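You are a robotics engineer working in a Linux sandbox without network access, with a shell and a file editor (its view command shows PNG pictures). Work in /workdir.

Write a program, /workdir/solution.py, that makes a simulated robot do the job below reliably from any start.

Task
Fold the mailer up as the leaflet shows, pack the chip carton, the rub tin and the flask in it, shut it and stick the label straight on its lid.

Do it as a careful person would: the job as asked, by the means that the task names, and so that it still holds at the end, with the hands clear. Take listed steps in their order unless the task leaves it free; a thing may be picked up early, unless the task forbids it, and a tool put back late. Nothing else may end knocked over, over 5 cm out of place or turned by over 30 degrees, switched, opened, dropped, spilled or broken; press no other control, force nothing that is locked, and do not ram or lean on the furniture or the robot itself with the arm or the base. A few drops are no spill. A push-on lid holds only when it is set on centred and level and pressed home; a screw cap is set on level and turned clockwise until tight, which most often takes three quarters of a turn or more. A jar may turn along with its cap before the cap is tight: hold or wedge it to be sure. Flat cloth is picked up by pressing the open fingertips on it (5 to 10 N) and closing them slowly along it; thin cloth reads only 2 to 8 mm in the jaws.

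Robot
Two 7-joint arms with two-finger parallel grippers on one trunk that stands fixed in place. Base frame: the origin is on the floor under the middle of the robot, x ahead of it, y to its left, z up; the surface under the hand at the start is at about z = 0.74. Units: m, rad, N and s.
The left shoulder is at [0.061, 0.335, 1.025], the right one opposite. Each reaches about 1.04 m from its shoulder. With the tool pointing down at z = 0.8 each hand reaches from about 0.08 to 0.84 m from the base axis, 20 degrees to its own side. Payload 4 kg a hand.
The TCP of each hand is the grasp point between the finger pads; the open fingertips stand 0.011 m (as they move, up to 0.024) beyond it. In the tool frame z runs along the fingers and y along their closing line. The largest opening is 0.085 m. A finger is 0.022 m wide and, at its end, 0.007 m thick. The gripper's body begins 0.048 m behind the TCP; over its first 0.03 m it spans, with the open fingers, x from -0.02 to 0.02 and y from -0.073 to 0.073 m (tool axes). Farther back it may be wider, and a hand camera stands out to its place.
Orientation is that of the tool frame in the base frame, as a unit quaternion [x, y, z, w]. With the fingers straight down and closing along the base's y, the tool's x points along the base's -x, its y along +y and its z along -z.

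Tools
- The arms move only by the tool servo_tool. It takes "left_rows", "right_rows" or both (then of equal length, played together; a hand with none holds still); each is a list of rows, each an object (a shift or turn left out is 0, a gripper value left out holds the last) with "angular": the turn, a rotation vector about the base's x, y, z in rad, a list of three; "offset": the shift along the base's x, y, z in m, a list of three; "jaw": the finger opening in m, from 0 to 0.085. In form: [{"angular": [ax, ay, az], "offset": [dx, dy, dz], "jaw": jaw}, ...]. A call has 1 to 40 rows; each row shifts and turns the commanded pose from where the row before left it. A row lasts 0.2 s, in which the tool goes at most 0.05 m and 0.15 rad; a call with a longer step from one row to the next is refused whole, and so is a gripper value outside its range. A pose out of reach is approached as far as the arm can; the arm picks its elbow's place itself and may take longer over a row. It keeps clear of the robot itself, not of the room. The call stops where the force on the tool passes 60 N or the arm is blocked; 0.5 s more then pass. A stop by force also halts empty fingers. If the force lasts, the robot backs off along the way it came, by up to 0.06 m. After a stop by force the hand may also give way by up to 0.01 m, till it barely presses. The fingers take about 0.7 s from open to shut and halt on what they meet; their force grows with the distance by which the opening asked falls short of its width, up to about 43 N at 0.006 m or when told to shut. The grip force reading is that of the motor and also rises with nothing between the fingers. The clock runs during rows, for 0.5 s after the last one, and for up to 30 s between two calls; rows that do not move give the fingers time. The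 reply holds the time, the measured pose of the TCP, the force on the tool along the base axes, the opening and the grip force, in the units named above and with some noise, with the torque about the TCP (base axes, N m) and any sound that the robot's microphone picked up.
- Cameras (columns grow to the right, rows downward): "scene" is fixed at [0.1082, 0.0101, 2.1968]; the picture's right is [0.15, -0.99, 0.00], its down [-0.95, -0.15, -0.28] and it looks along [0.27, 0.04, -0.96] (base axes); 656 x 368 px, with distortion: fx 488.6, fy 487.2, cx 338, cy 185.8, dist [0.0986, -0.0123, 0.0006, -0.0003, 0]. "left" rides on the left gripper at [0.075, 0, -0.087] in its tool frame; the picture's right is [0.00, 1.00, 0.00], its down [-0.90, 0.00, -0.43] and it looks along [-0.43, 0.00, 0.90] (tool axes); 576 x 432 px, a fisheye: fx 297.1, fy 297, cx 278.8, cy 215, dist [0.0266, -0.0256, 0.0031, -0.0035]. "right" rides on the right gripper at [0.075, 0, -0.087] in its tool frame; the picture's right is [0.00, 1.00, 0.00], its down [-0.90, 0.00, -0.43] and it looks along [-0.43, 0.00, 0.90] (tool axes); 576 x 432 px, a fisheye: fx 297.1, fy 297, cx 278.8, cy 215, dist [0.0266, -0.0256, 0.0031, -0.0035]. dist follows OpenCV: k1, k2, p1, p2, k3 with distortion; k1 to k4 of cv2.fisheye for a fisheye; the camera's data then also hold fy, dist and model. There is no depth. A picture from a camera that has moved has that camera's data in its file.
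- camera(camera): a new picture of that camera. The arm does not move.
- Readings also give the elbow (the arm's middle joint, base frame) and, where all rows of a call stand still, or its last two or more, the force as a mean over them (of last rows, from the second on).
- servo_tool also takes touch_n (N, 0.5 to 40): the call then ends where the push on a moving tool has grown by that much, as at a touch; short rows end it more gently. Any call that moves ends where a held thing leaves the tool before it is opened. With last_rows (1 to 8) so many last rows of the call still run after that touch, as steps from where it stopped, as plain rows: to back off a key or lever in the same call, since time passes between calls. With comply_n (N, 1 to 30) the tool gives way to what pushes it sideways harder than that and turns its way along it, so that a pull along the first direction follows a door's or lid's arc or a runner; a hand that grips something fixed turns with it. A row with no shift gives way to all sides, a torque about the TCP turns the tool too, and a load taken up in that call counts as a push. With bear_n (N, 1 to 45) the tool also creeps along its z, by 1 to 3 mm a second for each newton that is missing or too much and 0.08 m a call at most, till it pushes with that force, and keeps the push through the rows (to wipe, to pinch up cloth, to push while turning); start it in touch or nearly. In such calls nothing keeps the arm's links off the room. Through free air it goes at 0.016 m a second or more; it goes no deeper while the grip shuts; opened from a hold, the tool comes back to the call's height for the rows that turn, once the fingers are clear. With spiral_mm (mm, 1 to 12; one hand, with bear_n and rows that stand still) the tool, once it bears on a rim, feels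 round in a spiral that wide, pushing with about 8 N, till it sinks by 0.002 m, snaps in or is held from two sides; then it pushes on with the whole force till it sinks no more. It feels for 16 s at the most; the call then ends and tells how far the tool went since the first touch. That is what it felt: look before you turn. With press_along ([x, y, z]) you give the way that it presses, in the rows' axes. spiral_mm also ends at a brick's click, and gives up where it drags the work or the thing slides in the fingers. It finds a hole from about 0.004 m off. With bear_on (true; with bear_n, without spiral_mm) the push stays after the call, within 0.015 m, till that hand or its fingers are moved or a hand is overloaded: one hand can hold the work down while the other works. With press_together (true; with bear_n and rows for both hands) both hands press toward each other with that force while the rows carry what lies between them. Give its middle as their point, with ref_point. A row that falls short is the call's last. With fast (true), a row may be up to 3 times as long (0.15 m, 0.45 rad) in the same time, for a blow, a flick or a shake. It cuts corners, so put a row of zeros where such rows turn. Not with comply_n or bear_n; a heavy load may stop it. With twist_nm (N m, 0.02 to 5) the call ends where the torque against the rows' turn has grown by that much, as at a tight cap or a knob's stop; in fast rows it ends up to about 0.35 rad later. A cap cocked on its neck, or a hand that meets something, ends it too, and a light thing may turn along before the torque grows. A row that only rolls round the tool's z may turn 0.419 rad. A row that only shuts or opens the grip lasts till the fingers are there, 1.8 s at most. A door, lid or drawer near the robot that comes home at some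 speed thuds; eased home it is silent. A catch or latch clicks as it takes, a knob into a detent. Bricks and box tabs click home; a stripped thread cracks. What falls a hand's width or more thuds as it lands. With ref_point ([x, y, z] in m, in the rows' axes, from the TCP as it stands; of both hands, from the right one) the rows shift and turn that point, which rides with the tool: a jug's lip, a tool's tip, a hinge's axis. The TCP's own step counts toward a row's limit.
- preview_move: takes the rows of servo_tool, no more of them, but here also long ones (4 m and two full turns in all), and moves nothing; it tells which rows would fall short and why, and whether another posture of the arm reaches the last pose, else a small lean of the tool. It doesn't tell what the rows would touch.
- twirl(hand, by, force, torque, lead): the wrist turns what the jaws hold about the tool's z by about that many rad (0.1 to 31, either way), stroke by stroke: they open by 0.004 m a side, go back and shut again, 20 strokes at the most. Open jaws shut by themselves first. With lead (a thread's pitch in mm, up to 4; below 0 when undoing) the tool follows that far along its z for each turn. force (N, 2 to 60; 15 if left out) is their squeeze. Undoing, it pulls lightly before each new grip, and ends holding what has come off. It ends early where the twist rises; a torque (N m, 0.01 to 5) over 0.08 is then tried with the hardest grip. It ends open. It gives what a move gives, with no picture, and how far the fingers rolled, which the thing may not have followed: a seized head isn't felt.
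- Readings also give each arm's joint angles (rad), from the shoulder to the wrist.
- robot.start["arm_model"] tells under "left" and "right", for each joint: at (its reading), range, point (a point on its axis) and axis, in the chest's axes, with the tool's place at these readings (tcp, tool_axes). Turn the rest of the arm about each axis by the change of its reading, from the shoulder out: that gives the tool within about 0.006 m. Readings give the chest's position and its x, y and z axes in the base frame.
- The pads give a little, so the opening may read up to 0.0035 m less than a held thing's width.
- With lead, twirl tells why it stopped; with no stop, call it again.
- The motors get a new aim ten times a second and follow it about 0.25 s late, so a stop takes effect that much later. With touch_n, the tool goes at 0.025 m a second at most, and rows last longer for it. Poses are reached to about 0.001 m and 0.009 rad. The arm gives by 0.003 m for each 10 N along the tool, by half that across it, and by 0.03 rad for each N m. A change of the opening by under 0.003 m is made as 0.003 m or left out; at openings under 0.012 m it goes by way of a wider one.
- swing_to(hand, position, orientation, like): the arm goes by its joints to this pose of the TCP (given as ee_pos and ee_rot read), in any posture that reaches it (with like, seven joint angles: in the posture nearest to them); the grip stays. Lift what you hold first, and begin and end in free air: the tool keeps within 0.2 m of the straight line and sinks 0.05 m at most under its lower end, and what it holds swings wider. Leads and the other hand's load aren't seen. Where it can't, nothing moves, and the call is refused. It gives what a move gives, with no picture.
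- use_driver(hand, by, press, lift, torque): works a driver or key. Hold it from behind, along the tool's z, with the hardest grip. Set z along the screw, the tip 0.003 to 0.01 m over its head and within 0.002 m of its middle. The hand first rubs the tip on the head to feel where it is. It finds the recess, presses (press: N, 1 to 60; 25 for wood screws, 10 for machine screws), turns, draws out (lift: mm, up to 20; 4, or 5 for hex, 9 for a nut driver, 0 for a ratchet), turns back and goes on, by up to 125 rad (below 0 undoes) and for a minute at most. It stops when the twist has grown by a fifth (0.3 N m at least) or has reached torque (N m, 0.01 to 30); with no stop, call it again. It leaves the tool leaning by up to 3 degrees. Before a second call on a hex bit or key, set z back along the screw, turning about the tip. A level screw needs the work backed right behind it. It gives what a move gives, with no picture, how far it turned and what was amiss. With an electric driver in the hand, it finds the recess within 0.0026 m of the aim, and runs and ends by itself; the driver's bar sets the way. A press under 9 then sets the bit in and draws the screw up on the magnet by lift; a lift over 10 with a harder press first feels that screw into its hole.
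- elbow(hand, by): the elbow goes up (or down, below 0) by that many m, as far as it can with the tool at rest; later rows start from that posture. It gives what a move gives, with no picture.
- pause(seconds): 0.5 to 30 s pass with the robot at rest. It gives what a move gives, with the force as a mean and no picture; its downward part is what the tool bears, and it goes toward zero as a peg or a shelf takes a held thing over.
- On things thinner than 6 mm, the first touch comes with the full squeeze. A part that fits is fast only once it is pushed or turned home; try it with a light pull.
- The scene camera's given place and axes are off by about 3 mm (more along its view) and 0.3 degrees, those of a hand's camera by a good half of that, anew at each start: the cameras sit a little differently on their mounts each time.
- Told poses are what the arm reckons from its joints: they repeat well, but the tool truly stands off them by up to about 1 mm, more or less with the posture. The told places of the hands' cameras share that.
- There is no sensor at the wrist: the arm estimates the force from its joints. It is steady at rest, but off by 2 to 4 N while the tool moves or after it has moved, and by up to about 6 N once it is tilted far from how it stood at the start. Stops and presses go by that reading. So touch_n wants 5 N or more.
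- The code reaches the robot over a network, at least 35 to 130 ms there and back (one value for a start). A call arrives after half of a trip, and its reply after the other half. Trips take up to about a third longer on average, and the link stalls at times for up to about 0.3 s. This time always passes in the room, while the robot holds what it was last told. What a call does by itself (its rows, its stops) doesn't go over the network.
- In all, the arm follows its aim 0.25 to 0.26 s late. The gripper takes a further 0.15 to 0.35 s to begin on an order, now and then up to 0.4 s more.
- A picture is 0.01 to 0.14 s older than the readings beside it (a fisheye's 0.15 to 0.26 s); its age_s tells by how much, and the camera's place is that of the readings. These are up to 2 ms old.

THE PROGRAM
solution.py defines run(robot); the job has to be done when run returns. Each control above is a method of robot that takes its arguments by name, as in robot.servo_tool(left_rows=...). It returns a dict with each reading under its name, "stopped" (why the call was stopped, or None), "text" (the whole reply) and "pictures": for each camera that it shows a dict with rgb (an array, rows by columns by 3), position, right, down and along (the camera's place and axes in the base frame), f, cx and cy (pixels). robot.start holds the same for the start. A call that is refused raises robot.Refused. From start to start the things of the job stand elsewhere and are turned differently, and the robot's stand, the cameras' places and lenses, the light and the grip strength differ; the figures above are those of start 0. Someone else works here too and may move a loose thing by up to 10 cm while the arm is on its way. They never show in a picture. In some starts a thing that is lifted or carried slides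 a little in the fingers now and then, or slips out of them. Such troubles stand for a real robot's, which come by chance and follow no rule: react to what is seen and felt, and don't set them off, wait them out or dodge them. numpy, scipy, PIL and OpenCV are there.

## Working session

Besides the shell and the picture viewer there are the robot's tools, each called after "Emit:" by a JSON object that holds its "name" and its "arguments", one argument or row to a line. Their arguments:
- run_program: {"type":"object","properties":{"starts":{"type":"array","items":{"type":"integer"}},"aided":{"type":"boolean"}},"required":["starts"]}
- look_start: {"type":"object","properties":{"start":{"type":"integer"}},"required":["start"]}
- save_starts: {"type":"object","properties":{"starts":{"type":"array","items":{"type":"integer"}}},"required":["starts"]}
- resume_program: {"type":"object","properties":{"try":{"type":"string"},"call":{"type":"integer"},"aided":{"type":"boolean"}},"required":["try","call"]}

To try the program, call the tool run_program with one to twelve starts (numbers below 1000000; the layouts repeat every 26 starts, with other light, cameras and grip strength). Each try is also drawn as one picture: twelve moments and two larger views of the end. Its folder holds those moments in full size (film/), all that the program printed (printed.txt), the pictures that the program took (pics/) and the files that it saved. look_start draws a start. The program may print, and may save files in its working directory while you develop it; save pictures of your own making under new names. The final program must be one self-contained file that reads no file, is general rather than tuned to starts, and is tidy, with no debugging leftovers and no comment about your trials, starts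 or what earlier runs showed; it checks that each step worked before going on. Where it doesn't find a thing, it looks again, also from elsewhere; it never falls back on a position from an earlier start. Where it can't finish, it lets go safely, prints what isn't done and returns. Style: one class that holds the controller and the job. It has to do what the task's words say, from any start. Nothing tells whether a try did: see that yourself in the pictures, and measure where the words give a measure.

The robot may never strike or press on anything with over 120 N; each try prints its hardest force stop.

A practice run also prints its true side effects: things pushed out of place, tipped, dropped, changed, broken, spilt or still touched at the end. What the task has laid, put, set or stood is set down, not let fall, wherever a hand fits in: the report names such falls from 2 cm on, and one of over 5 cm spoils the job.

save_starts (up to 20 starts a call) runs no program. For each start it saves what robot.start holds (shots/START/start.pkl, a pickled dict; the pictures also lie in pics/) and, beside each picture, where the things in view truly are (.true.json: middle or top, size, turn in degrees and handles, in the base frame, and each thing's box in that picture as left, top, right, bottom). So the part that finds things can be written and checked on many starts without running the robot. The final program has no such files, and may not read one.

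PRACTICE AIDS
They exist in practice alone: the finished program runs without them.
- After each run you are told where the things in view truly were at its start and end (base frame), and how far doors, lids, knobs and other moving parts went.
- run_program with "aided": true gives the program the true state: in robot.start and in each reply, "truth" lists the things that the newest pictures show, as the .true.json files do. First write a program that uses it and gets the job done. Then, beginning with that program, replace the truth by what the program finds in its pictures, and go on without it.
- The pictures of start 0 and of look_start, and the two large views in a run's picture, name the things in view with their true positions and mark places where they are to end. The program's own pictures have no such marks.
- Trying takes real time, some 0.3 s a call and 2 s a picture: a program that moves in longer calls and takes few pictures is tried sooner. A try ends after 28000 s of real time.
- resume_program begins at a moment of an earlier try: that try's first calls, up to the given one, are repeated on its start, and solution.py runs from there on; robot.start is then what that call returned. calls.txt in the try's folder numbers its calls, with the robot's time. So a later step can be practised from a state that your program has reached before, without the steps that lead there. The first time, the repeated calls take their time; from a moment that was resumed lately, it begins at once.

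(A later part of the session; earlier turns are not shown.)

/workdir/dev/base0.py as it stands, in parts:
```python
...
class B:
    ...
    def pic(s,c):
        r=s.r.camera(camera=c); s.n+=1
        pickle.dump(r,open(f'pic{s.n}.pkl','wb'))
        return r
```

Emit:
{"name": "run_program", "arguments": {
  "starts": [0],
  "aided": true
}}

```text
start 0: the program ran to its end; ended at 17 s after 20 calls; force stops 0; side effects: none; picture: runs/004_start0/film.png
truly, at the start (base frame, m): mailer middle [0.407, 0.144, 0.741], turned -90.0 degrees; chip carton middle [0.7, 0.331, 0.748], turned 56.0 degrees; mailer inside top [0.411, 0.144, 0.743], turned -90.0 degrees; rub tin middle [0.433, 0.473, 0.748], turned -138.0 degrees; flask middle [0.624, 0.475, 0.748], turned 126.0 degrees; label middle [0.418, -0.3, 0.815], turned -84.0 degrees; mailer right outer wall middle [0.406, 0.01, 0.741], turned to -0.0 degrees (shut 90.0, open 0.0); mailer right front ear middle [0.313, 0.024, 0.741], turned to -0.0 degrees (shut 90.0, open 0.0); mailer right wall top middle [0.406, -0.028, 0.741], turned to 0.0 degrees (shut 90.0, open 0.0); mailer right inner wall middle [0.406, -0.067, 0.741], turned to 0.0 degrees (shut 90.0, open 0.0); mailer right back ear middle [0.5, 0.022, 0.741], turned to 0.0 degrees (shut 90.0, open 0.0); mailer front wall middle [0.313, 0.145, 0.741], turned to 0.0 degrees (shut 90.0, open 0.0); mailer back wall middle [0.502, 0.144, 0.741], turned to -0.0 degrees (shut 90.0, open 0.0); mailer right lid wing middle [0.594, 0.029, 0.741], turned to 0.0 degrees (shut 90.0, open 0.0); mailer left inner wall middle [0.409, 0.356, 0.741], turned to 0.0 degrees (shut 90.0, open 0.0); mailer left wall top middle [0.409, 0.317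, 0.741], turned to 0.0 degrees (shut 90.0, open 0.0)
truly, at the end (base frame, m): mailer middle [0.407, 0.144, 0.741], turned -90.0 degrees; chip carton middle [0.7, 0.331, 0.748], turned 56.0 degrees; mailer inside top [0.411, 0.144, 0.743], turned -90.0 degrees; rub tin middle [0.433, 0.473, 0.748], turned -138.0 degrees; flask middle [0.624, 0.475, 0.748], turned 126.0 degrees; label middle [0.418, -0.3, 0.815], turned -84.0 degrees; leaflet middle [0.892, -0.039, 0.873], turned -84.0 degrees; mailer right lid wing middle [0.594, 0.029, 0.741], turned to 0.0 degrees (shut 90.0, open 0.0); mailer tuck flap middle [0.684, 0.142, 0.741], turned to -0.0 degrees (shut 90.0, open 0.0); mailer right back ear middle [0.5, 0.022, 0.741], turned to 0.0 degrees (shut 90.0, open 0.0); mailer lid middle [0.595, 0.143, 0.741], turned to -0.0 degrees (shut 90.0, open 0.0); mailer left inner wall middle [0.409, 0.356, 0.741], turned to 0.0 degrees (shut 90.0, open 0.0); mailer left wall top middle [0.409, 0.317, 0.741], turned to 0.0 degrees (shut 90.0, open 0.0); label feeder middle [0.453, -0.296, 0.777], turned -84.0 degrees; mailer back wall middle [0.502, 0.144, 0.741], turned to -0.0 degrees (shut 90.0, open 0.0); mailer left outer wall middle [0.409, 0.278, 0.741], turned to -0.0 degrees (shut 90.0, open 0.0)
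truly, parts that move: mailer right outer wall turns from 90 (shut) to 0 (open) degrees: -0 at the start, -0 to -0 on the way, -0 at the end; mailer right front ear turns from 90 (shut) to 0 (open) degrees: -0 at the start, -0 to -0 on the way, -0 at the end; mailer right wall top turns from 90 (shut) to 0 (open) degrees: 0 at the start, 0 to 0 on the way, 0 at the end; mailer right inner wall turns from 90 (shut) to 0 (open) degrees: 0 at the start, 0 to 0 on the way, 0 at the end; mailer right back ear turns from 90 (shut) to 0 (open) degrees: 0 at the start, 0 to 0 on the way, 0 at the end; mailer front wall turns from 90 (shut) to 0 (open) degrees: 0 at the start, 0 to 0 on the way, 0 at the end; mailer back wall turns from 90 (shut) to 0 (open) degrees: -0 at the start, -0 to -0 on the way, -0 at the end; mailer right lid wing turns from 90 (shut) to 0 (open) degrees: 0 at the start, 0 to 0 on the way, 0 at the end
3, 1.309, 0.85, 1.73, 1.841]
right_elbow: [0.4162, -0.3459, 1.2492]
right hand out of reach, approached as far as the arm can: row 1 (row 1: joint 1 at its end (1 is at the shoulder); short by 0.036 m and 0.122 rad)
right joints allow a turn about the tool's z of: [4.887, -1.222]
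chest position: [-0.0, -0.0001, 1.0249]
chest axes: [[1.0, 0.0, 0.0], [0.0, 1.0, 0.0], [0.0, 0.0, 1.0]]
right go [0.78, 0.1, 0.93] -> [0.4548, -0.0433, 0.9867] None [-0.9, -0.7, 0.1] []
time: 13.5
left_ee_pos: [0.3499, 0.5503, 1.0503]
left_ee_rot: [0.0, 1.0, 0.0, 0.001]
left_contact_force: [-0.2, -1.3, 1.3]
left_torque: [0.16, -0.1, 0.18]
left_opening: 0.0851
left_gripper_force: 0.0
left_joint angles: [-0.129, 0.15, 0.614, 1.705, -0.089, 1.312, -2.379]
left_elbow: [0.125, 0.3449, 1.44]
right_ee_pos: [0.4548, -0.0433, 0.9867]
right_ee_rot: [0.012, 0.996, 0.007, -0.089]
right_contact_force: [-0.9, -0.7, 0.1]
right_torque: [0.03, 0.07, 0.05]
right_opening: 0.0851
right_gripper_force: 0.0
right_joint angles: [3.065, -1.023, 1.597, 1.306, 0.857, 1.724, 1.84]
right_elbow: [0.4158, -0.345, 1.2491]
right hand out of reach, approached as far as the arm can: row 1 (row 1: joint 1 at its end (1 is at the shoulder); short by 0.033 m and 0.07 rad)
right joints allow a turn about the tool's z of: [4.887, -1.222]
chest position: [-0.0, -0.0001, 1.0249]
chest axes: [[1.0, 0.0, 0.0], [0.0, 1.0, 0.0], [0.0, 0.0, 1.0]]
right go [0.78, 0.0, 0.93] -> [0.4664, -0.0426, 0.9841] None [-0.8, -1.7, -0.2] []
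time: 14.3
left_ee_pos: [0.3498, 0.5503, 1.0503]
left_ee_rot: [0.0, 1.0, 0.0, 0.001]
left_contact_force: [-0.1, -1.3, 1.0]
left_torque: [0.23, -0.08, 0.12]
left_opening: 0.0851
left_gripper_force: 0.0
left_joint angles: [-0.129, 0.15, 0.614, 1.705, -0.089, 1.312, -2.379]
left_elbow: [0.125, 0.3449, 1.44]
right_ee_pos: [0.4664, -0.0426, 0.9841]
right_ee_rot: [0.012, 0.997, 0.01, -0.071]
right_contact_force: [-0.8, -1.7, -0.2]
right_torque: [0.17, -0.09, 0.11]
right_opening: 0.0851
right_gripper_force: 0.0
right_joint angles: [3.063, -1.002, 1.634, 1.306, 0.862, 1.686, 1.869]
right_elbow: [0.4111, -0.3462, 1.257]
right hand out of reach, approached as far as the arm can: row 1 (row 1: joint 1 at its end (1 is at the shoulder); short by 0.025 m and 0.052 rad)
right joints allow a turn about the tool's z of: [4.887, -1.222]
chest position: [-0.0, -0.0001, 1.0249]
chest axes: [[1.0, 0.0, 0.0], [0.0, 1.0, 0.0], [0.0, 0.0, 1.0]]
right go [0.78, -0.1, 0.93] -> [0.779, -0.1004, 0.9305] None [-0.6, -0.6, 1.5] []
```

```bash
cd /workdir; grep -v '^left_\|^chest' runs/004_start0/printed.txt | head -90 | cut -c1-700
```

```text
left go [0.35, 0.55, 1.05] -> [0.3493, 0.5507, 1.0505] None [-0.2, -1.1, 1.1] []
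right go [0.35, -0.4, 1.05] -> [0.3501, -0.4003, 1.0493] None [-2.4, 0.2, 0.0] []
right go [0.5, 0.13, 0.98] -> [0.4482, -0.0549, 1.0039] None [-1.6, -1.9, -0.3] []
time: 9.4
right_ee_pos: [0.4482, -0.0549, 1.0039]
right_ee_rot: [-0.001, 0.993, 0.002, -0.114]
right_contact_force: [-1.6, -1.9, -0.3]
right_torque: [0.24, 0.02, -0.02]
right_opening: 0.0851
right_gripper_force: 0.0
right_joint angles: [3.06, -1.031, 1.555, 1.258, 0.833, 1.812, 1.869]
right_elbow: [0.4179, -0.3479, 1.2459]
right hand out of reach, approached as far as the arm can: row 10 (row 10: joint 1 at its end (1 is at the shoulder); short by 0.035 m and 0.017 rad)
right joints allow a turn about the tool's z of: [5.061, -1.222]
{'stopped': None, 'text': 'right hand would fall short: row 1 (row 1: joint 1 at its end (1 is at the shoulder); short by 0.222 m and 0.0 rad; another posture of the arm reaches the last pose)', 'right hand would fall short': 'row 1 (row 1: joint 1 at its end (1 is at the shoulder); short by 0.222 m and 0.0 rad; another posture of the arm reaches the last pose)', 'truth': [{'name': 'mailer', 'centre': [0.407, 0.144, 0.741], 'size': [0.196, 0.118, 0.003], 'yaw': -90.0, 'tilt': 0, 'foot_top_z': [0.74, 0.743]}, {'name': 'chip carton', 'centre': [0.7, 0.331, 0.748], 'size': [0.095, 0.052, 0.016], 'yaw': 56.0, 'tilt': 0, 'foot_top_z': [0.74, 0.756]}, {'name': 'mailer inside', 'top': [0.411, 0.144
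{'stopped': None, 'text': 'right hand would fall short: row 1 (row 1: joint 1 at its end (1 is at the shoulder); short by 0.125 m and 0.0 rad; another posture of the arm reaches the last pose)', 'right hand would fall short': 'row 1 (row 1: joint 1 at its end (1 is at the shoulder); short by 0.125 m and 0.0 rad; another posture of the arm reaches the last pose)', 'truth': [{'name': 'mailer', 'centre': [0.407, 0.144, 0.741], 'size': [0.196, 0.118, 0.003], 'yaw': -90.0, 'tilt': 0, 'foot_top_z': [0.74, 0.743]}, {'name': 'chip carton', 'centre': [0.7, 0.331, 0.748], 'size': [0.095, 0.052, 0.016], 'yaw': 56.0, 'tilt': 0, 'foot_top_z': [0.74, 0.756]}, {'name': 'mailer inside', 'top': [0.411, 0.144
right go [0.42, 0.02, 0.84] -> [0.4464, -0.0476, 0.9885] None [-1.7, 0.5, 0.0] []
time: 10.3
right_ee_pos: [0.4464, -0.0476, 0.9885]
right_ee_rot: [0.004, 0.995, 0.004, -0.102]
right_contact_force: [-1.7, 0.5, 0.0]
right_torque: [-0.15, -0.05, 0.08]
right_opening: 0.0851
right_gripper_force: 0.0
right_joint angles: [3.06, -1.025, 1.588, 1.311, 0.836, 1.742, 1.848]
right_elbow: [0.416, -0.3469, 1.2489]
right hand out of reach, approached as far as the arm can: row 1 (row 1: joint 1 at its end (1 is at the shoulder); short by 0.019 m and 0.017 rad)
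right joints allow a turn about the tool's z of: [4.887, -1.222]
right go [0.36, 0.14, 0.84] -> [0.4463, -0.0456, 0.9871] None [-1.9, -1.2, 0.1] []
time: 11.1
right_ee_pos: [0.4463, -0.0456, 0.9871]
right_ee_rot: [0.004, 0.995, 0.005, -0.097]
right_contact_force: [-1.9, -1.2, 0.1]
right_torque: [0.05, -0.08, 0.03]
right_opening: 0.0851
right_gripper_force: 0.0
right_joint angles: [3.061, -1.023, 1.59, 1.319, 0.843, 1.731, 1.843]
right_elbow: [0.416, -0.3469, 1.2489]
right hand out of reach, approached as far as the arm can: row 1 (row 1: joint 1 at its end (1 is at the shoulder); short by 0.034 m and 0.017 rad)
right joints allow a turn about the tool's z of: [4.887, -1.222]
right go [0.62, 0.14, 0.85] -> [0.4482, -0.0455, 0.9869] None [-1.5, -1.3, -0.1] []
time: 11.9
right_ee_pos: [0.4482, -0.0455, 0.9869]
right_ee_rot: [0.008, 0.995, 0.005, -0.098]
right_contact_force: [-1.5, -1.3, -0.1]
right_torque: [-0.03, 0.0, 0.13]
right_opening: 0.0851
right_gripper_force: 0.1
right_joint angles: [3.061, -1.025, 1.592, 1.314, 0.843, 1.731, 1.84]
right_elbow: [0.416, -0.3469, 1.2489]
right hand out of reach, approached as far as the arm can: row 1 (row 1: joint 1 at its end (1 is at the shoulder); short by 0.035 m and 0.017 rad)
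right joints allow a turn about the tool's z of: [4.887, -1.222]
right go [0.62, 0.05, 0.98] -> [0.4509, -0.0439, 0.987] None [-1.7, 0.1, -0.9] []
time: 12.7
right_ee_pos: [0.4509, -0.0439, 0.987]
right_ee_rot: [0.008, 0.996, 0.006, -0.093]
right_contact_force: [-1.7, 0.1, -0.9]
right_torque: [-0.12, 0.06, 0.13]
right_opening: 0.0851
right_gripper_force: 0.0
right_joint angles: [3.065, -1.023, 1.593, 1.309, 0.85, 1.73, 1.841]
right_elbow: [0.4162, -0.3459, 1.2492]
right hand out of reach, approached as far as the arm can: row 1 (row 1: joint 1 at its end (1 is at the shoulder); short by 0.036 m and 0.122 rad)
right joints allow a turn about the tool's z of: [4.887, -1.222]
right go [0.78, 0.1, 0.93] -> [0.4548, -0.0433, 0.9867] None [-0.9, -0.7, 0.1] []
time: 13.5
right_ee_pos: [0.4548, -0.0433, 0.9867]
right_ee_rot: [0.012, 0.996, 0.007, -0.089]
right_contact_force: [-0.9, -0.7, 0.1]
right_torque: [0.03, 0.07, 0.05]
right_opening: 0.0851
right_gripper_force: 0.0
right_joint angles: [3.065, -1.023, 1.597, 1.306, 0.857, 1.724, 1.84]
right_elbow: [0.4158, -0.345, 1.2491]
right hand out of reach, approached as far as the arm can: row 1 (row 1: joint 1 at its end (1 is at the shoulder); short by 0.033 m and 0.07 rad)
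right joints allow a turn about the tool's z of: [4.887, -1.222]
right go [0.78, 0.0, 0.93] -> [0.4664, -0.0426, 0.9841] None [-0.8, -1.7, -0.2] []
time: 14.3
right_ee_pos: [0.4664, -0.0426, 0.9841]
right_ee_rot: [0.012, 0.997, 0.01, -0.071]
right_contact_force: [-0.8, -1.7, -0.2]
right_torque: [0.17, -0.09, 0.11]
right_opening: 0.0851
right_gripper_force: 0.0
right_joint angles: [3.063, -1.002, 1.634, 1.306, 0.862, 1.686, 1.869]
right_elbow: [0.4111, -0.3462, 1.257]
right hand out of reach, approached as far as the arm can: row 1 (row 1: joint 1 at its end (1 is at the shoulder); short by 0.025 m and 0.052 rad)
right joints allow a turn about the tool's z of: [4.887, -1.222]
right go [0.78, -0.1, 0.93] -> [0.779, -0.1004, 0.9305] None [-0.6, -0.6, 1.5] []
```

View /workdir/runs/004_start0/film.png

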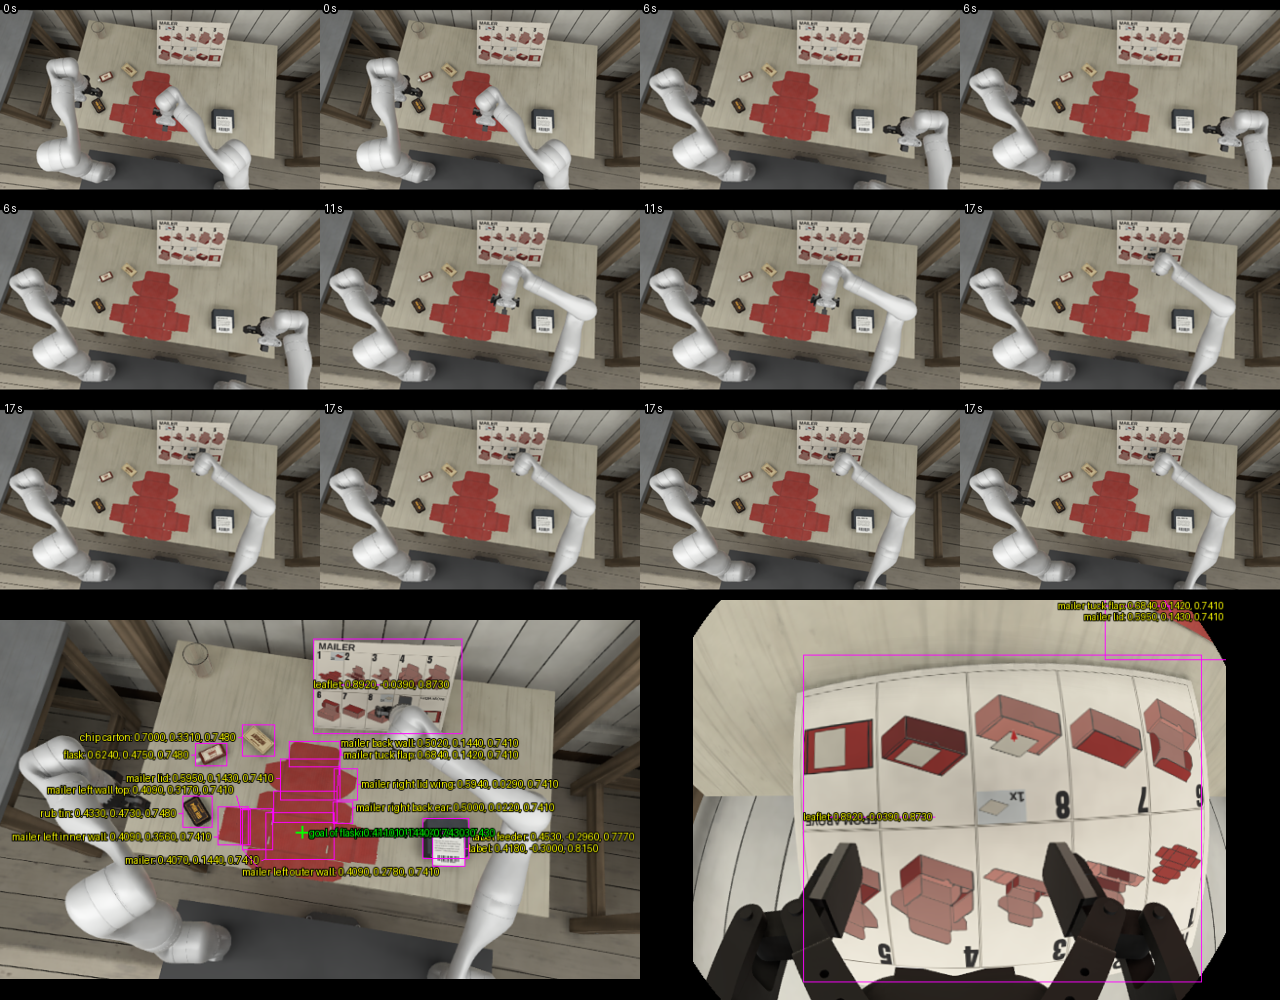

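```bash
cd /workdir; cat > dev/util.py <<'E'
import numpy as np, cv2, json, pickle
from PIL import Image
def load(png):
    d=json.load(open(png[:-4]+'.json')); d={k:(np.array(v) if isinstance(v,list) else v) for k,v in d.items()}
    d['rgb']=np.array(Image.open(png).convert('RGB')); return d
def project(pic,P):
    P=np.asarray(P,float); Q=P-pic['position']
    x,y,z=Q@pic['right'],Q@pic['down'],Q@pic['along']
    k=pic.get('dist',np.zeros(5))
    if pic.get('model')=='fisheye':
        r=np.hypot(x,y)+1e-12; t=np.arctan2(r,z); t2=t*t
        s=t*(1+t2*(k[0]+t2*(k[1]+t2*(k[2]+t2*k[3]))))/r
        u,v=x*s,y*s
    else:
        a,b=x/z,y/z; r2=a*a+b*b; s=1+r2*(k[0]+r2*(k[1]+r2*k[4]))
        u=a*s+2*k[2]*a*b+k[3]*(r2+2*a*a); v=b*s+k[2]*(r2+2*b*b)+2*k[3]*a*b
    return np.stack([pic['f']*u+pic['cx'],pic.get('fy',pic['f'])*v+pic['cy']],-1)
def rect(pic,o,ex,ey,w,h,res):
    """plane view: centre o, picture right ex, picture down ey"""
    u=(np.arange(int(w/res))+.5)*res-w/2; v=(np.arange(int(h/res))+.5)*res-h/2
    P=np.asarray(o)+u[None,:,None]*np.asarray(ex)+v[:,None,None]*np.asarray(ey)
    m=project(pic,P).astype(np.float32)
    return cv2.remap(pic['rgb'],m[...,0],m[...,1],cv2.INTER_CUBIC)
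E
ls runs/004_start0/pics | tail -3; python3 -c "
from PIL import Image
import glob
f=sorted(glob.glob('runs/004_start0/pics/*right.png'))[-1]
Image.open(f).rotate(180).resize((1728,1296),Image.BICUBIC).save('pics/a.png')"
```

```text
020_right.png
023_right.json
023_right.png
```

View /workdir/pics/a.png

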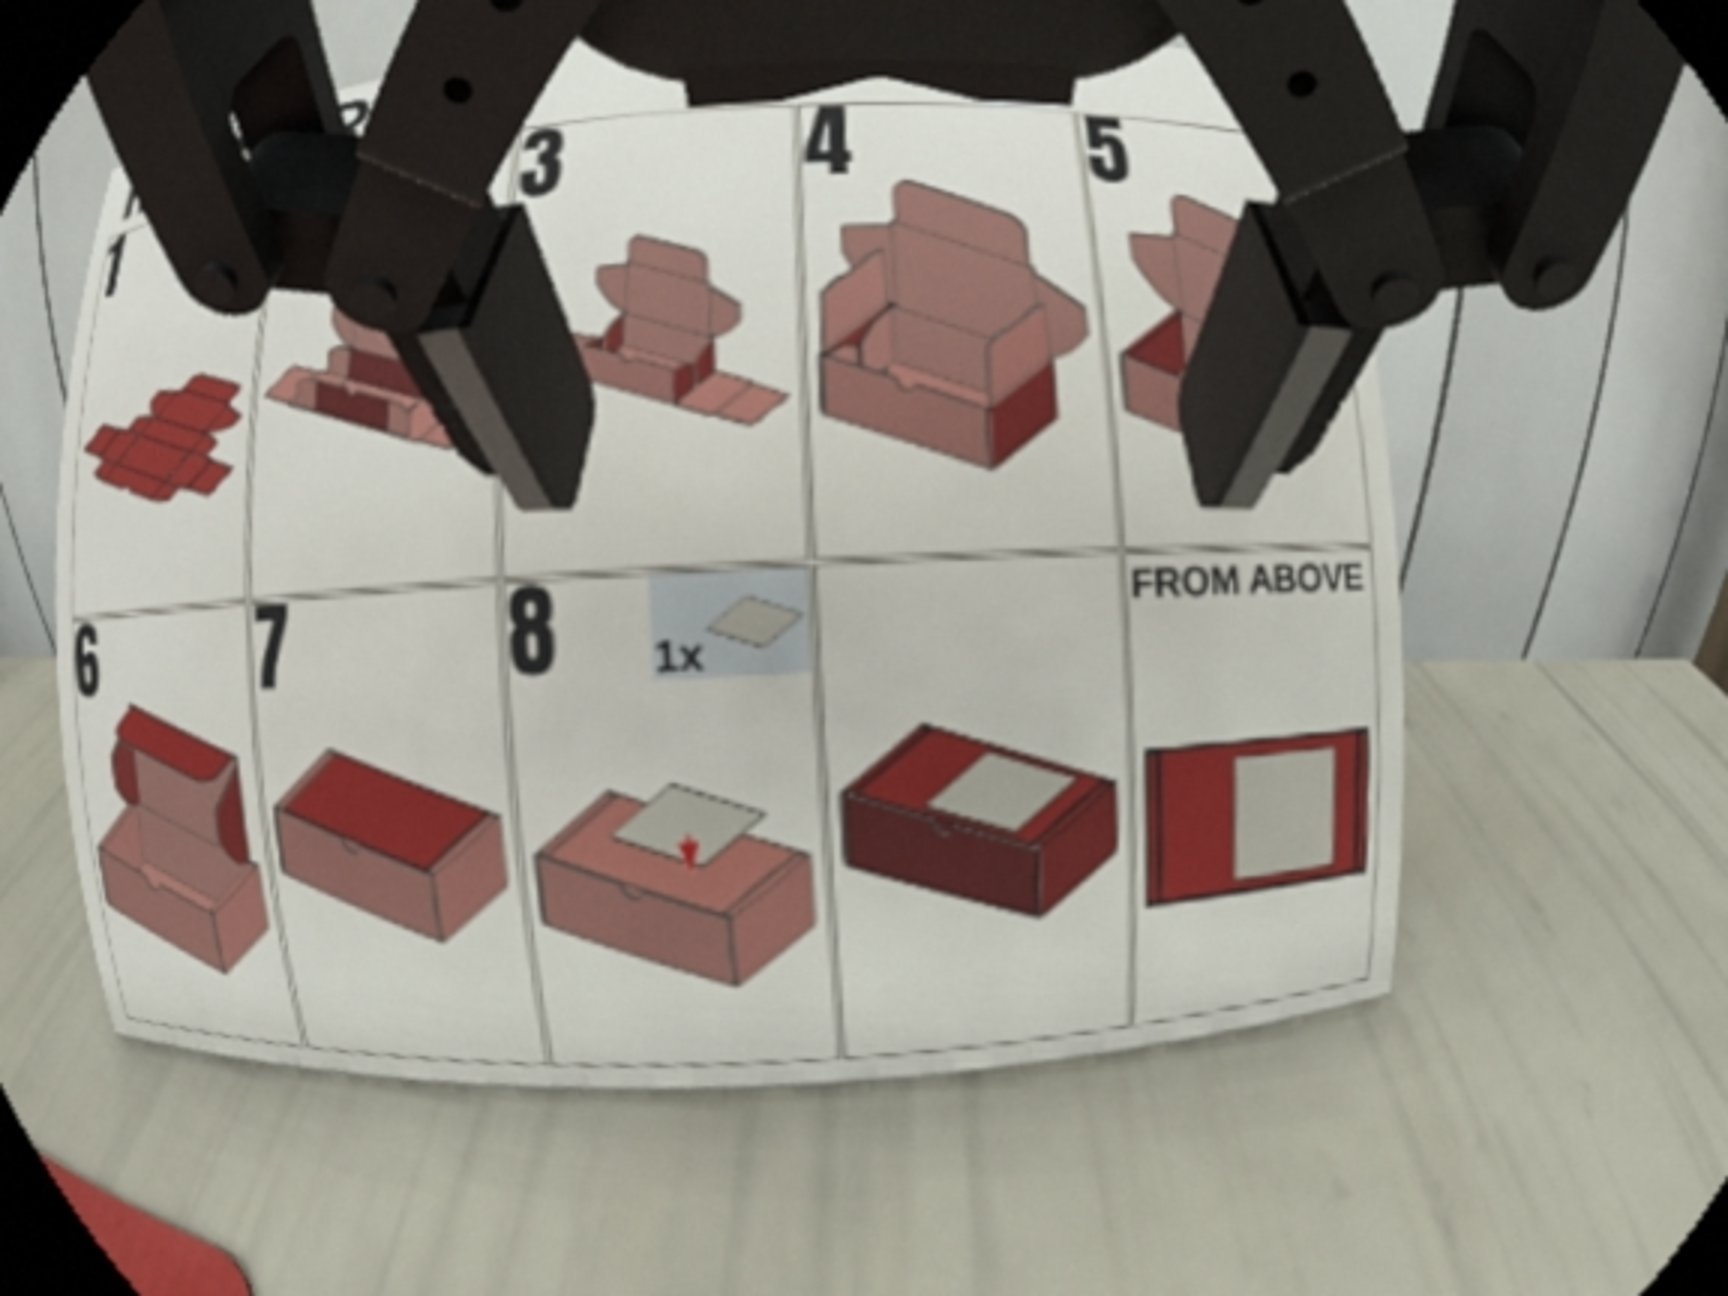

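```bash
cd /workdir; pip list 2>/dev/null | head -30; cat > dev/core.py <<'E'
import time
import numpy as np
import cv2
from scipy.spatial.transform import Rotation as Rot

HANDS = ("left", "right")
X, Y, Z = np.eye(3)


def turn(axis, degrees):
    return Rot.from_rotvec(np.radians(degrees) * np.asarray(axis, float)).as_matrix()


def unit(v):
    v = np.asarray(v, float)
    return v / np.linalg.norm(v)


def down(yaw=0.0):
    return turn(Z, yaw) @ np.diag([-1.0, 1.0, -1.0])


class Core:
    def __init__(self, robot):
        self.robot = robot
        self.now = robot.start
        self.model = pickle.load(open('/workdir/shots/0/start.pkl','rb'))['arm_model'] if 'arm_model' not in robot.start else robot.start['arm_model']
        self.aim = {h: self.pose(h) for h in HANDS}
        self.jaw = {h: self.now[h + "_opening"] for h in HANDS}

    def pose(self, hand):
        return np.array(self.now[hand + "_ee_pos"]), Rot.from_quat(self.now[hand + "_ee_rot"]).as_matrix()

    def force(self, hand):
        return np.array(self.now[hand + "_contact_force"])

    def forward(self, hand, q):
        m = self.model[hand]
        R, t = np.eye(3), np.array([0, 0, 1.025])
        points, axes = [], []
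        for at, p, a, qi in zip(m["at"], m["point"], m["axis"], q):
            p, a = np.array(p), unit(a)
            points.append(R @ p + t)
            axes.append(R @ a)
            Ri = Rot.from_rotvec(a * (qi - at)).as_matrix()
            t = t + R @ (p - Ri @ p)
            R = R @ Ri
        return R @ m["tcp"] + t, R @ np.array(m["tool_axes"]).T, np.array(points), np.array(axes)
E
python3 - <<'E'
import pickle,numpy as np,sys
sys.path.insert(0,'/workdir/dev')
src=open('/workdir/dev/core.py').read(); exec(src)
class Rb: pass
r=Rb(); r.start=pickle.load(open('/workdir/shots/0/start.pkl','rb'))
c=Core(r)
np.set_printoptions(precision=4,suppress=True,linewidth=200)
for h in HANDS:
    p,R,P,A=c.forward(h,np.zeros(7)); print(h,p,R,P,A,sep='\n')
for s in (3,7,15):
    d=pickle.load(open(f'/workdir/shots/{s}/start.pkl','rb'))
    for h in HANDS:
        p,R,P,A=c.forward(h,d[h+'_joint angles']); print(p-d[h+'_ee_pos'],Rot.from_matrix(R@Rot.from_quat(d[h+'_ee_rot']).as_matrix().T).as_rotvec())
E
```

```text
left
[0.0601 0.3286 2.0696]
[[-1.      0.0001  0.    ]
 [-0.0001 -1.     -0.    ]
 [ 0.     -0.      1.    ]]
[[0.06   0.33   0.8966]
 [0.06   0.3354 1.025 ]
 [0.06   0.3418 1.2354]
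 [0.06   0.3354 1.4457]
 [0.06   0.329  1.6541]
 [0.0601 0.3288 1.7601]
 [0.0601 0.3286 1.9275]]
[[ 0.      0.     -1.    ]
 [-0.      1.      0.    ]
 [-0.      0.      1.    ]
 [-0.0001  1.     -0.    ]
 [ 0.0001 -0.      1.    ]
 [-0.0002  1.      0.    ]
 [ 0.     -0.      1.    ]]
right
[ 0.06   -0.3287  2.0697]
[[-1.      0.      0.0002]
 [-0.     -1.     -0.    ]
 [ 0.0002 -0.      1.    ]]
[[ 0.06   -0.33    0.8966]
 [ 0.06   -0.3354  1.025 ]
 [ 0.06   -0.3418  1.2354]
 [ 0.06   -0.3354  1.4458]
 [ 0.0601 -0.329   1.6543]
 [ 0.06   -0.3289  1.7602]
 [ 0.06   -0.3287  1.9277]]
[[ 0.      0.      1.    ]
 [ 0.      1.      0.    ]
 [-0.     -0.     -1.    ]
 [ 0.      1.      0.    ]
 [-0.0001  0.0001 -1.    ]
 [-0.      1.      0.    ]
 [-0.0002  0.     -1.    ]]
[-0.0003  0.0003  0.0003] [-0.0003  0.0004  0.0009]
[-0.0001  0.0002  0.0004] [-0.0014  0.0002  0.0015]
[-0.0007  0.0003 -0.0005] [0.0005 0.0026 0.0002]
[ 0.0002 -0.0001  0.0004] [ 0.0004 -0.001   0.0016]
[-0.0002  0.0002  0.0002] [0.     0.0002 0.0012]
[ 0.0001  0.0004 -0.    ] [0.0015 0.0008 0.0006]
```

```bash
cd /workdir; cat > dev/core.py <<'E'
import time, pickle
import numpy as np
import cv2
from scipy.spatial.transform import Rotation as Rot
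np.set_printoptions(precision=4,suppress=True,linewidth=200)

HANDS = ("left", "right")
X, Y, Z = np.eye(3)
LIMITS = np.array([3.054, 2.199, 3.054, 2.53, 3.054, 2.042, 3.054])
LOG=open('log.txt','w')
def log(*a):
    print(*a,file=LOG,flush=True)

def turn(axis, degrees):
    return Rot.from_rotvec(np.radians(degrees) * np.asarray(axis, float)).as_matrix()

def unit(v):
    v = np.asarray(v, float)
    return v / np.linalg.norm(v)

def down(yaw=0.0):
    return turn(Z, yaw) @ np.diag([-1.0, 1.0, -1.0])

def tool(z, x):
    z = unit(z); x = unit(np.asarray(x) - z * np.dot(x, z))
    return np.column_stack([x, np.cross(z, x), z])

def tip_length(jaw):
    return 0.011 + np.sqrt(0.0571 ** 2 - (0.0376 - (0.085 - jaw) / 2) ** 2) - 0.043

def posture(hand, p, R, swivel, flip=1):
    s = 1.0 if hand == "right" else -1.0
    S = np.array([0.06, -0.33 * s, 1.025])
    d = p - 0.3096 * R[:, 2] - S
    D = np.linalg.norm(d); L1, L2 = 0.4208, 0.3143
    if D > L1 + L2 - 0.004 or D<0.2: return None
    n = d / D
    up = unit(Z - n * n[2]); out = s * np.cross(n, up)
    a = (L1 ** 2 - L2 ** 2 + D * D) / (2 * D)
    E = a * n + np.sqrt(L1 ** 2 - a * a) * (np.cos(swivel) * up + np.sin(swivel) * out)
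    a1, a2 = np.arctan2(E[1], E[0]), np.arccos(E[2] / L1)
    M = Rot.from_euler("ZY", [a1, a2]).as_matrix()
    b = M.T @ (d - E) / L2
    a3, a4 = np.arctan2(b[1], b[0]), np.arccos(np.clip(b[2], -1, 1))
    M = M @ Rot.from_euler("ZY", [a3, a4]).as_matrix()
    W = M.T @ R @ np.diag([-1.0, -1.0, 1.0])
    a6 = flip * np.arccos(np.clip(W[2, 2], -1, 1))
    a5, a7 = np.arctan2(flip * W[1, 2], flip * W[0, 2]), np.arctan2(flip * W[2, 1], -flip * W[2, 0])
    return np.array([s * a1, a2, -s * a3, a4, -s * a5, a6, -s * a7])

class Core:
    def __init__(self, robot):
        self.robot = robot
        self.now = robot.start
        self.aim = {h: self.pose(h) for h in HANDS}
        self.jaw = {h: self.now[h + "_opening"] for h in HANDS}
        self.T={}
        self.note(robot.start)

    def note(self, r):
        for t in r.get('truth',[]): self.T[t['name'].replace('mailer ','')]=t

    def angles(self):
        return ' '.join('%s=%d'%(''.join(w[0] for w in n.split()),round(t['now'])) for n,t in sorted(self.T.items()) if 'now' in t and abs(t['now'])>1)+' M%s %s t%s'%(self.T['mailer']['centre'],self.T['mailer']['yaw'],self.T['mailer']['tilt'])

    def pose(self, hand):
        return np.array(self.now[hand + "_ee_pos"]), Rot.from_quat(self.now[hand + "_ee_rot"]).as_matrix()

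    def force(self, hand):
        return np.array(self.now[hand + "_contact_force"])

    def swivel(self, hand):
        s = 1.0 if hand == "right" else -1.0
        p,R=self.pose(hand); S = np.array([0.06, -0.33 * s, 1.025])
        n=unit(p - 0.3096 * R[:, 2] - S); up = unit(Z - n * n[2]); out = s * np.cross(n, up)
        e=np.array(self.now[hand+'_elbow'])-S
        return np.arctan2(e@out,e@up)

    def report(self, tag, hands):
        r=self.now; self.note(r)
        extra=[l for l in r['text'].split('\n') if not l.startswith(('left_','right_','chest','time','left joints','right joints'))]
        log('%.1f'%r['time'],tag,*['%s %s err%s F%s o%.4f sw%d'%(h[0],self.pose(h)[0],((self.pose(h)[0]-self.aim[h][0])*1000).round(1),self.force(h),r[h+'_opening'],np.degrees(self.swivel(h))) for h in hands],r['stopped'] or '',*extra,'|',self.angles())

    def rows(self, hand, path, speed, spin):
        """path: list of (p,R[,jaw])"""
        p0, R0 = self.aim[hand]; out = []
        for w in path:
            p, R = np.asarray(w[0], float), w[1]
            d, a = p - p0, Rot.from_matrix(R @ R0.T).as_rotvec()
            n = max(1, int(np.ceil(max(np.linalg.norm(d) / (0.2 * speed), np.linalg.norm(a) / (0.2 * spin)) - 1e-6)))
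            for i in range(n):
                row = dict(offset=(d / n).tolist(), angular=(a / n).tolist())
                if len(w) > 2 and w[2] is not None: row["jaw"] = float(w[2]); self.jaw[hand]=w[2]
                out.append(row)
            p0, R0 = p, R
        return out, (p0, R0)

    def move(self, speed=0.22, spin=0.7, tag='', left=None, right=None, **kw):
        rows = {}
        for h, path in (("left", left), ("right", right)):
            if path: rows[h], self.aim[h] = self.rows(h, path, speed, spin)
        n = max(map(len, rows.values()))
        for h in rows: rows[h] += [{"offset":[0,0,0]}] * (n - len(rows[h]))
        for i in range(0, n, 40):
            self.now = self.robot.servo_tool(**{h + "_rows": r[i:i + 40] for h, r in rows.items()}, **kw)
            bad = self.now["stopped"] or "out of reach" in self.now["text"]
            if bad: break
        self.report(tag, list(rows))
        if bad or 'bear_n' in kw or 'comply_n' in kw:
            for h in rows: self.aim[h] = self.pose(h)
        return not bad

    def go(self, hand, p=None, R=None, jaw=None, **kw):
        p0,R0=self.aim[hand]
        return self.move(**{hand:[(p0 if p is None else p,R0 if R is None else R,jaw)]},**kw)

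    def swing(self, hand, p, R, swivel=0.5, flip=1):
        q = posture(hand, np.asarray(p), R, swivel, flip)
        self.now = self.robot.swing_to(hand=hand, position=list(map(float,p)), orientation=Rot.from_matrix(R).as_quat().tolist(), like=q.tolist())
        self.aim[hand] = (np.asarray(p,float), R)
        self.report('swing', [hand]); log('   like',q,'got',self.now[hand+'_joint angles'])

    def pic(self, c):
        r=self.robot.camera(camera=c); self.note(r)
        return r['pictures'][c]

    def frame(self):
        m=self.T['mailer']; self.C=np.array(m['centre']); self.C[2]=0.74
        self.M=turn(Z,m['yaw']); self.U,self.V=self.M[:,0],self.M[:,1]
    def at(self,u,v,w=0.0):
        return self.C+self.M@np.array([u,v,w])
    def tcp(self, tip, R, jaw=0.0):
        return (np.asarray(tip)-R[:,2]*tip_length(jaw), R)
E
cat > dev/mk.sh <<'E'
#!/bin/bash
cat /workdir/dev/core.py - > /workdir/solution.py
E
chmod +x dev/mk.sh
cd /tmp; python3 - <<'E'
exec(open('/workdir/dev/core.py').read())
class Rb: pass
for s in (0,3,7,12):
    r=Rb(); r.start=pickle.load(open(f'/workdir/shots/{s}/start.pkl','rb')); c=Core(r)
    for h in HANDS: print(np.degrees(c.swivel(h)).round(),posture(h,*c.pose(h),c.swivel(h)),r.start[h+'_joint angles'])
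E
cd /workdir; dev/mk.sh <<'E'
def run(robot):
    c=Core(robot); c.frame()
    c.swing('left',[0.45,0.45,0.98],down(0))
    c.swing('right',[0.45,-0.45,0.98],down(0))
    c.pic('scene')
    for u,v in ((0.15,-0.07),(0.15,0.08),(0.1,0.2),(0,0.28),(0,-0.08),(0,0.05)):
        R=turn(Y,20)@down(0)
        c.go('right',c.at(u,v,0.2)-R@[0.075,0,-0.087],R); c.pic('right')
    c.go('right',c.at(0.15,-0.12,0.1),down(0),jaw=0)
    c.pic('scene')
    R=down(0)
    for u,v,jaw in ((0.2,-0.12,0.0),(0.05,0,0.0),(0.05,0,0.04),(0.04,0,0.085)):
        c.go('right',*c.tcp(c.at(u,v,0.012),R,jaw),jaw=jaw)
        c.go('right',jaw=jaw)
        c.go('right',*c.tcp(c.at(u,v,-0.005),R,jaw),speed=0.008,touch_n=5,tag='touch')
        log('tip',c.pose('right')[0][2]-tip_length(jaw))
        c.go('right',tag='zero')
        c.go('right',c.aim['right'][0]-0.002*Z,tag='-2')
        c.go('right',tag='zero')
        c.go('right',tag='zero')
        c.go('right',*c.tcp(c.at(u,v,0.04),R,jaw))
        c.pic('right')
E
```

```text
-3.0 [ 0.0215  0.1207  0.324   1.6166 -0.0394  1.4087 -2.8351] [0.141, 0.113, 0.463, 1.628, -0.052, 1.412, -2.813]
2.0 [ 0.8116  0.4408 -0.0676  1.4231  0.0301  1.2788  2.2581] [0.845, 0.44, -0.01, 1.424, 0.003, 1.278, 2.285]
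49.0 [-0.7542  0.71   -1.3829  1.6072  0.7058  1.4194  2.4463] [-0.719, 0.726, -1.337, 1.58, 0.714, 1.408, 2.461]
17.0 [-0.2712  0.2904 -0.8958  1.5573  0.2283  1.4012  2.4974] [-0.206, 0.3, -0.812, 1.536, 0.22, 1.398, 2.52]
12.0 [ 0.2053  0.3608 -0.4703  1.4098  0.1628  1.4094  2.466 ] [0.243, 0.367, -0.412, 1.4, 0.145, 1.407, 2.487]
52.0 [-0.8405  0.6709 -1.5886  1.6598  0.6721  1.5122  2.34  ] [-0.798, 0.686, -1.534, 1.632, 0.688, 1.499, 2.358]
19.0 [-0.1753  0.4686 -0.655   1.5672  0.2987  1.208   2.6053] [-0.141, 0.476, -0.604, 1.552, 0.283, 1.203, 2.628]
37.0 [-0.7092  0.5626 -1.1911  1.536   0.5293  1.4011  2.6269] [-0.668, 0.576, -1.136, 1.51, 0.529, 1.393, 2.644]
```

Emit:
{"name": "run_program", "arguments": {
  "starts": [8],
  "aided": true
}}

```text
start 8: the program ran to its end; ended at 75 s after 53 calls; force stops 0; side effects: none; picture: runs/005_start8/film.png
truly, at the start (base frame, m): mailer middle [0.512, 0.032, 0.741], turned -93.0 degrees; chip carton middle [0.442, 0.451, 0.748], turned -140.0 degrees; mailer inside top [0.516, 0.032, 0.743], turned -93.0 degrees; rub tin middle [0.571, 0.509, 0.748], turned 16.0 degrees; flask middle [0.676, 0.237, 0.748], turned 16.0 degrees; label middle [0.459, -0.294, 0.815], turned -82.0 degrees; mailer right front ear middle [0.413, -0.085, 0.741], turned to -0.0 degrees (shut 90.0, open 0.0); mailer right outer wall middle [0.505, -0.102, 0.741], turned to -0.0 degrees (shut 90.0, open 0.0); mailer right wall top middle [0.503, -0.141, 0.741], turned to 0.0 degrees (shut 90.0, open 0.0); mailer front wall middle [0.418, 0.037, 0.741], turned to 0.0 degrees (shut 90.0, open 0.0); mailer right inner wall middle [0.501, -0.179, 0.741], turned to 0.0 degrees (shut 90.0, open 0.0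); mailer right back ear middle [0.599, -0.094, 0.741], turned to 0.0 degrees (shut 90.0, open 0.0); mailer back wall middle [0.607, 0.027, 0.741], turned to -0.0 degrees (shut 90.0, open 0.0); label feeder middle [0.494, -0.289, 0.777], turned -82.0 degrees; mailer left front ear middle [0.425, 0.158, 0.741], turned to -0.0 degrees (shut 90.0, open 0.0); mailer left outer wall middle [0.519, 0.166, 0.741], turned to -0.0 degrees (shut 90.0, open 0.0)
truly, at the end (base frame, m): mailer middle [0.512, 0.032, 0.741], turned -93.0 degrees; chip carton middle [0.442, 0.451, 0.748], turned -140.0 degrees; mailer inside top [0.516, 0.032, 0.743], turned -93.0 degrees; rub tin middle [0.571, 0.509, 0.748], turned 16.0 degrees; flask middle [0.676, 0.237, 0.748], turned 16.0 degrees; label middle [0.459, -0.294, 0.815], turned -82.0 degrees; mailer right outer wall middle [0.505, -0.102, 0.742], turned to 0.0 degrees (shut 90.0, open 0.0); mailer front wall middle [0.418, 0.037, 0.742], turned to 0.0 degrees (shut 90.0, open 0.0); mailer back wall middle [0.607, 0.027, 0.742], turned to 0.0 degrees (shut 90.0, open 0.0); mailer right front ear middle [0.413, -0.085, 0.742], turned to 0.0 degrees (shut 90.0, open 0.0); mailer right back ear middle [0.599, -0.094, 0.742], turned to 0.0 degrees (shut 90.0, open 0.0); mailer right wall top middle [0.503, -0.141, 0.742], turned to -0.0 degrees (shut 90.0, open 0.0); mailer right inner wall middle [0.501, -0.179, 0.742], turned to -0.0 degrees (shut 90.0, open 0.0); mailer left outer wall middle [0.519, 0.166, 0.742], turned to 0.0 degrees (shut 90.0, open 0.0); mailer left front ear middle [0.425, 0.158, 0.742], turned to 0.0 degrees (shut 90.0, open 0.0); mailer left back ear middle [0.611, 0.148, 0.742], turned to 0.0 degrees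 (shut 90.0, open 0.0)
truly, parts that move: mailer right front ear turns from 90 (shut) to 0 (open) degrees: -0 at the start, -0 to -0 on the way, 0 at the end; mailer right outer wall turns from 90 (shut) to 0 (open) degrees: -0 at the start, -0 to -0 on the way, 0 at the end; mailer right wall top turns from 90 (shut) to 0 (open) degrees: 0 at the start, 0 to 0 on the way, -0 at the end; mailer front wall turns from 90 (shut) to 0 (open) degrees: 0 at the start, 0 to 0 on the way, 0 at the end; mailer right inner wall turns from 90 (shut) to 0 (open) degrees: 0 at the start, 0 to 0 on the way, -0 at the end; mailer right back ear turns from 90 (shut) to 0 (open) degrees: 0 at the start, 0 to 0 on the way, 0 at the end; mailer back wall turns from 90 (shut) to 0 (open) degrees: -0 at the start, -0 to -0 on the way, 0 at the end; mailer left front ear turns from 90 (shut) to 0 (open) degrees: -0 at the start, -0 to -0 on the way, 0 at the end
```

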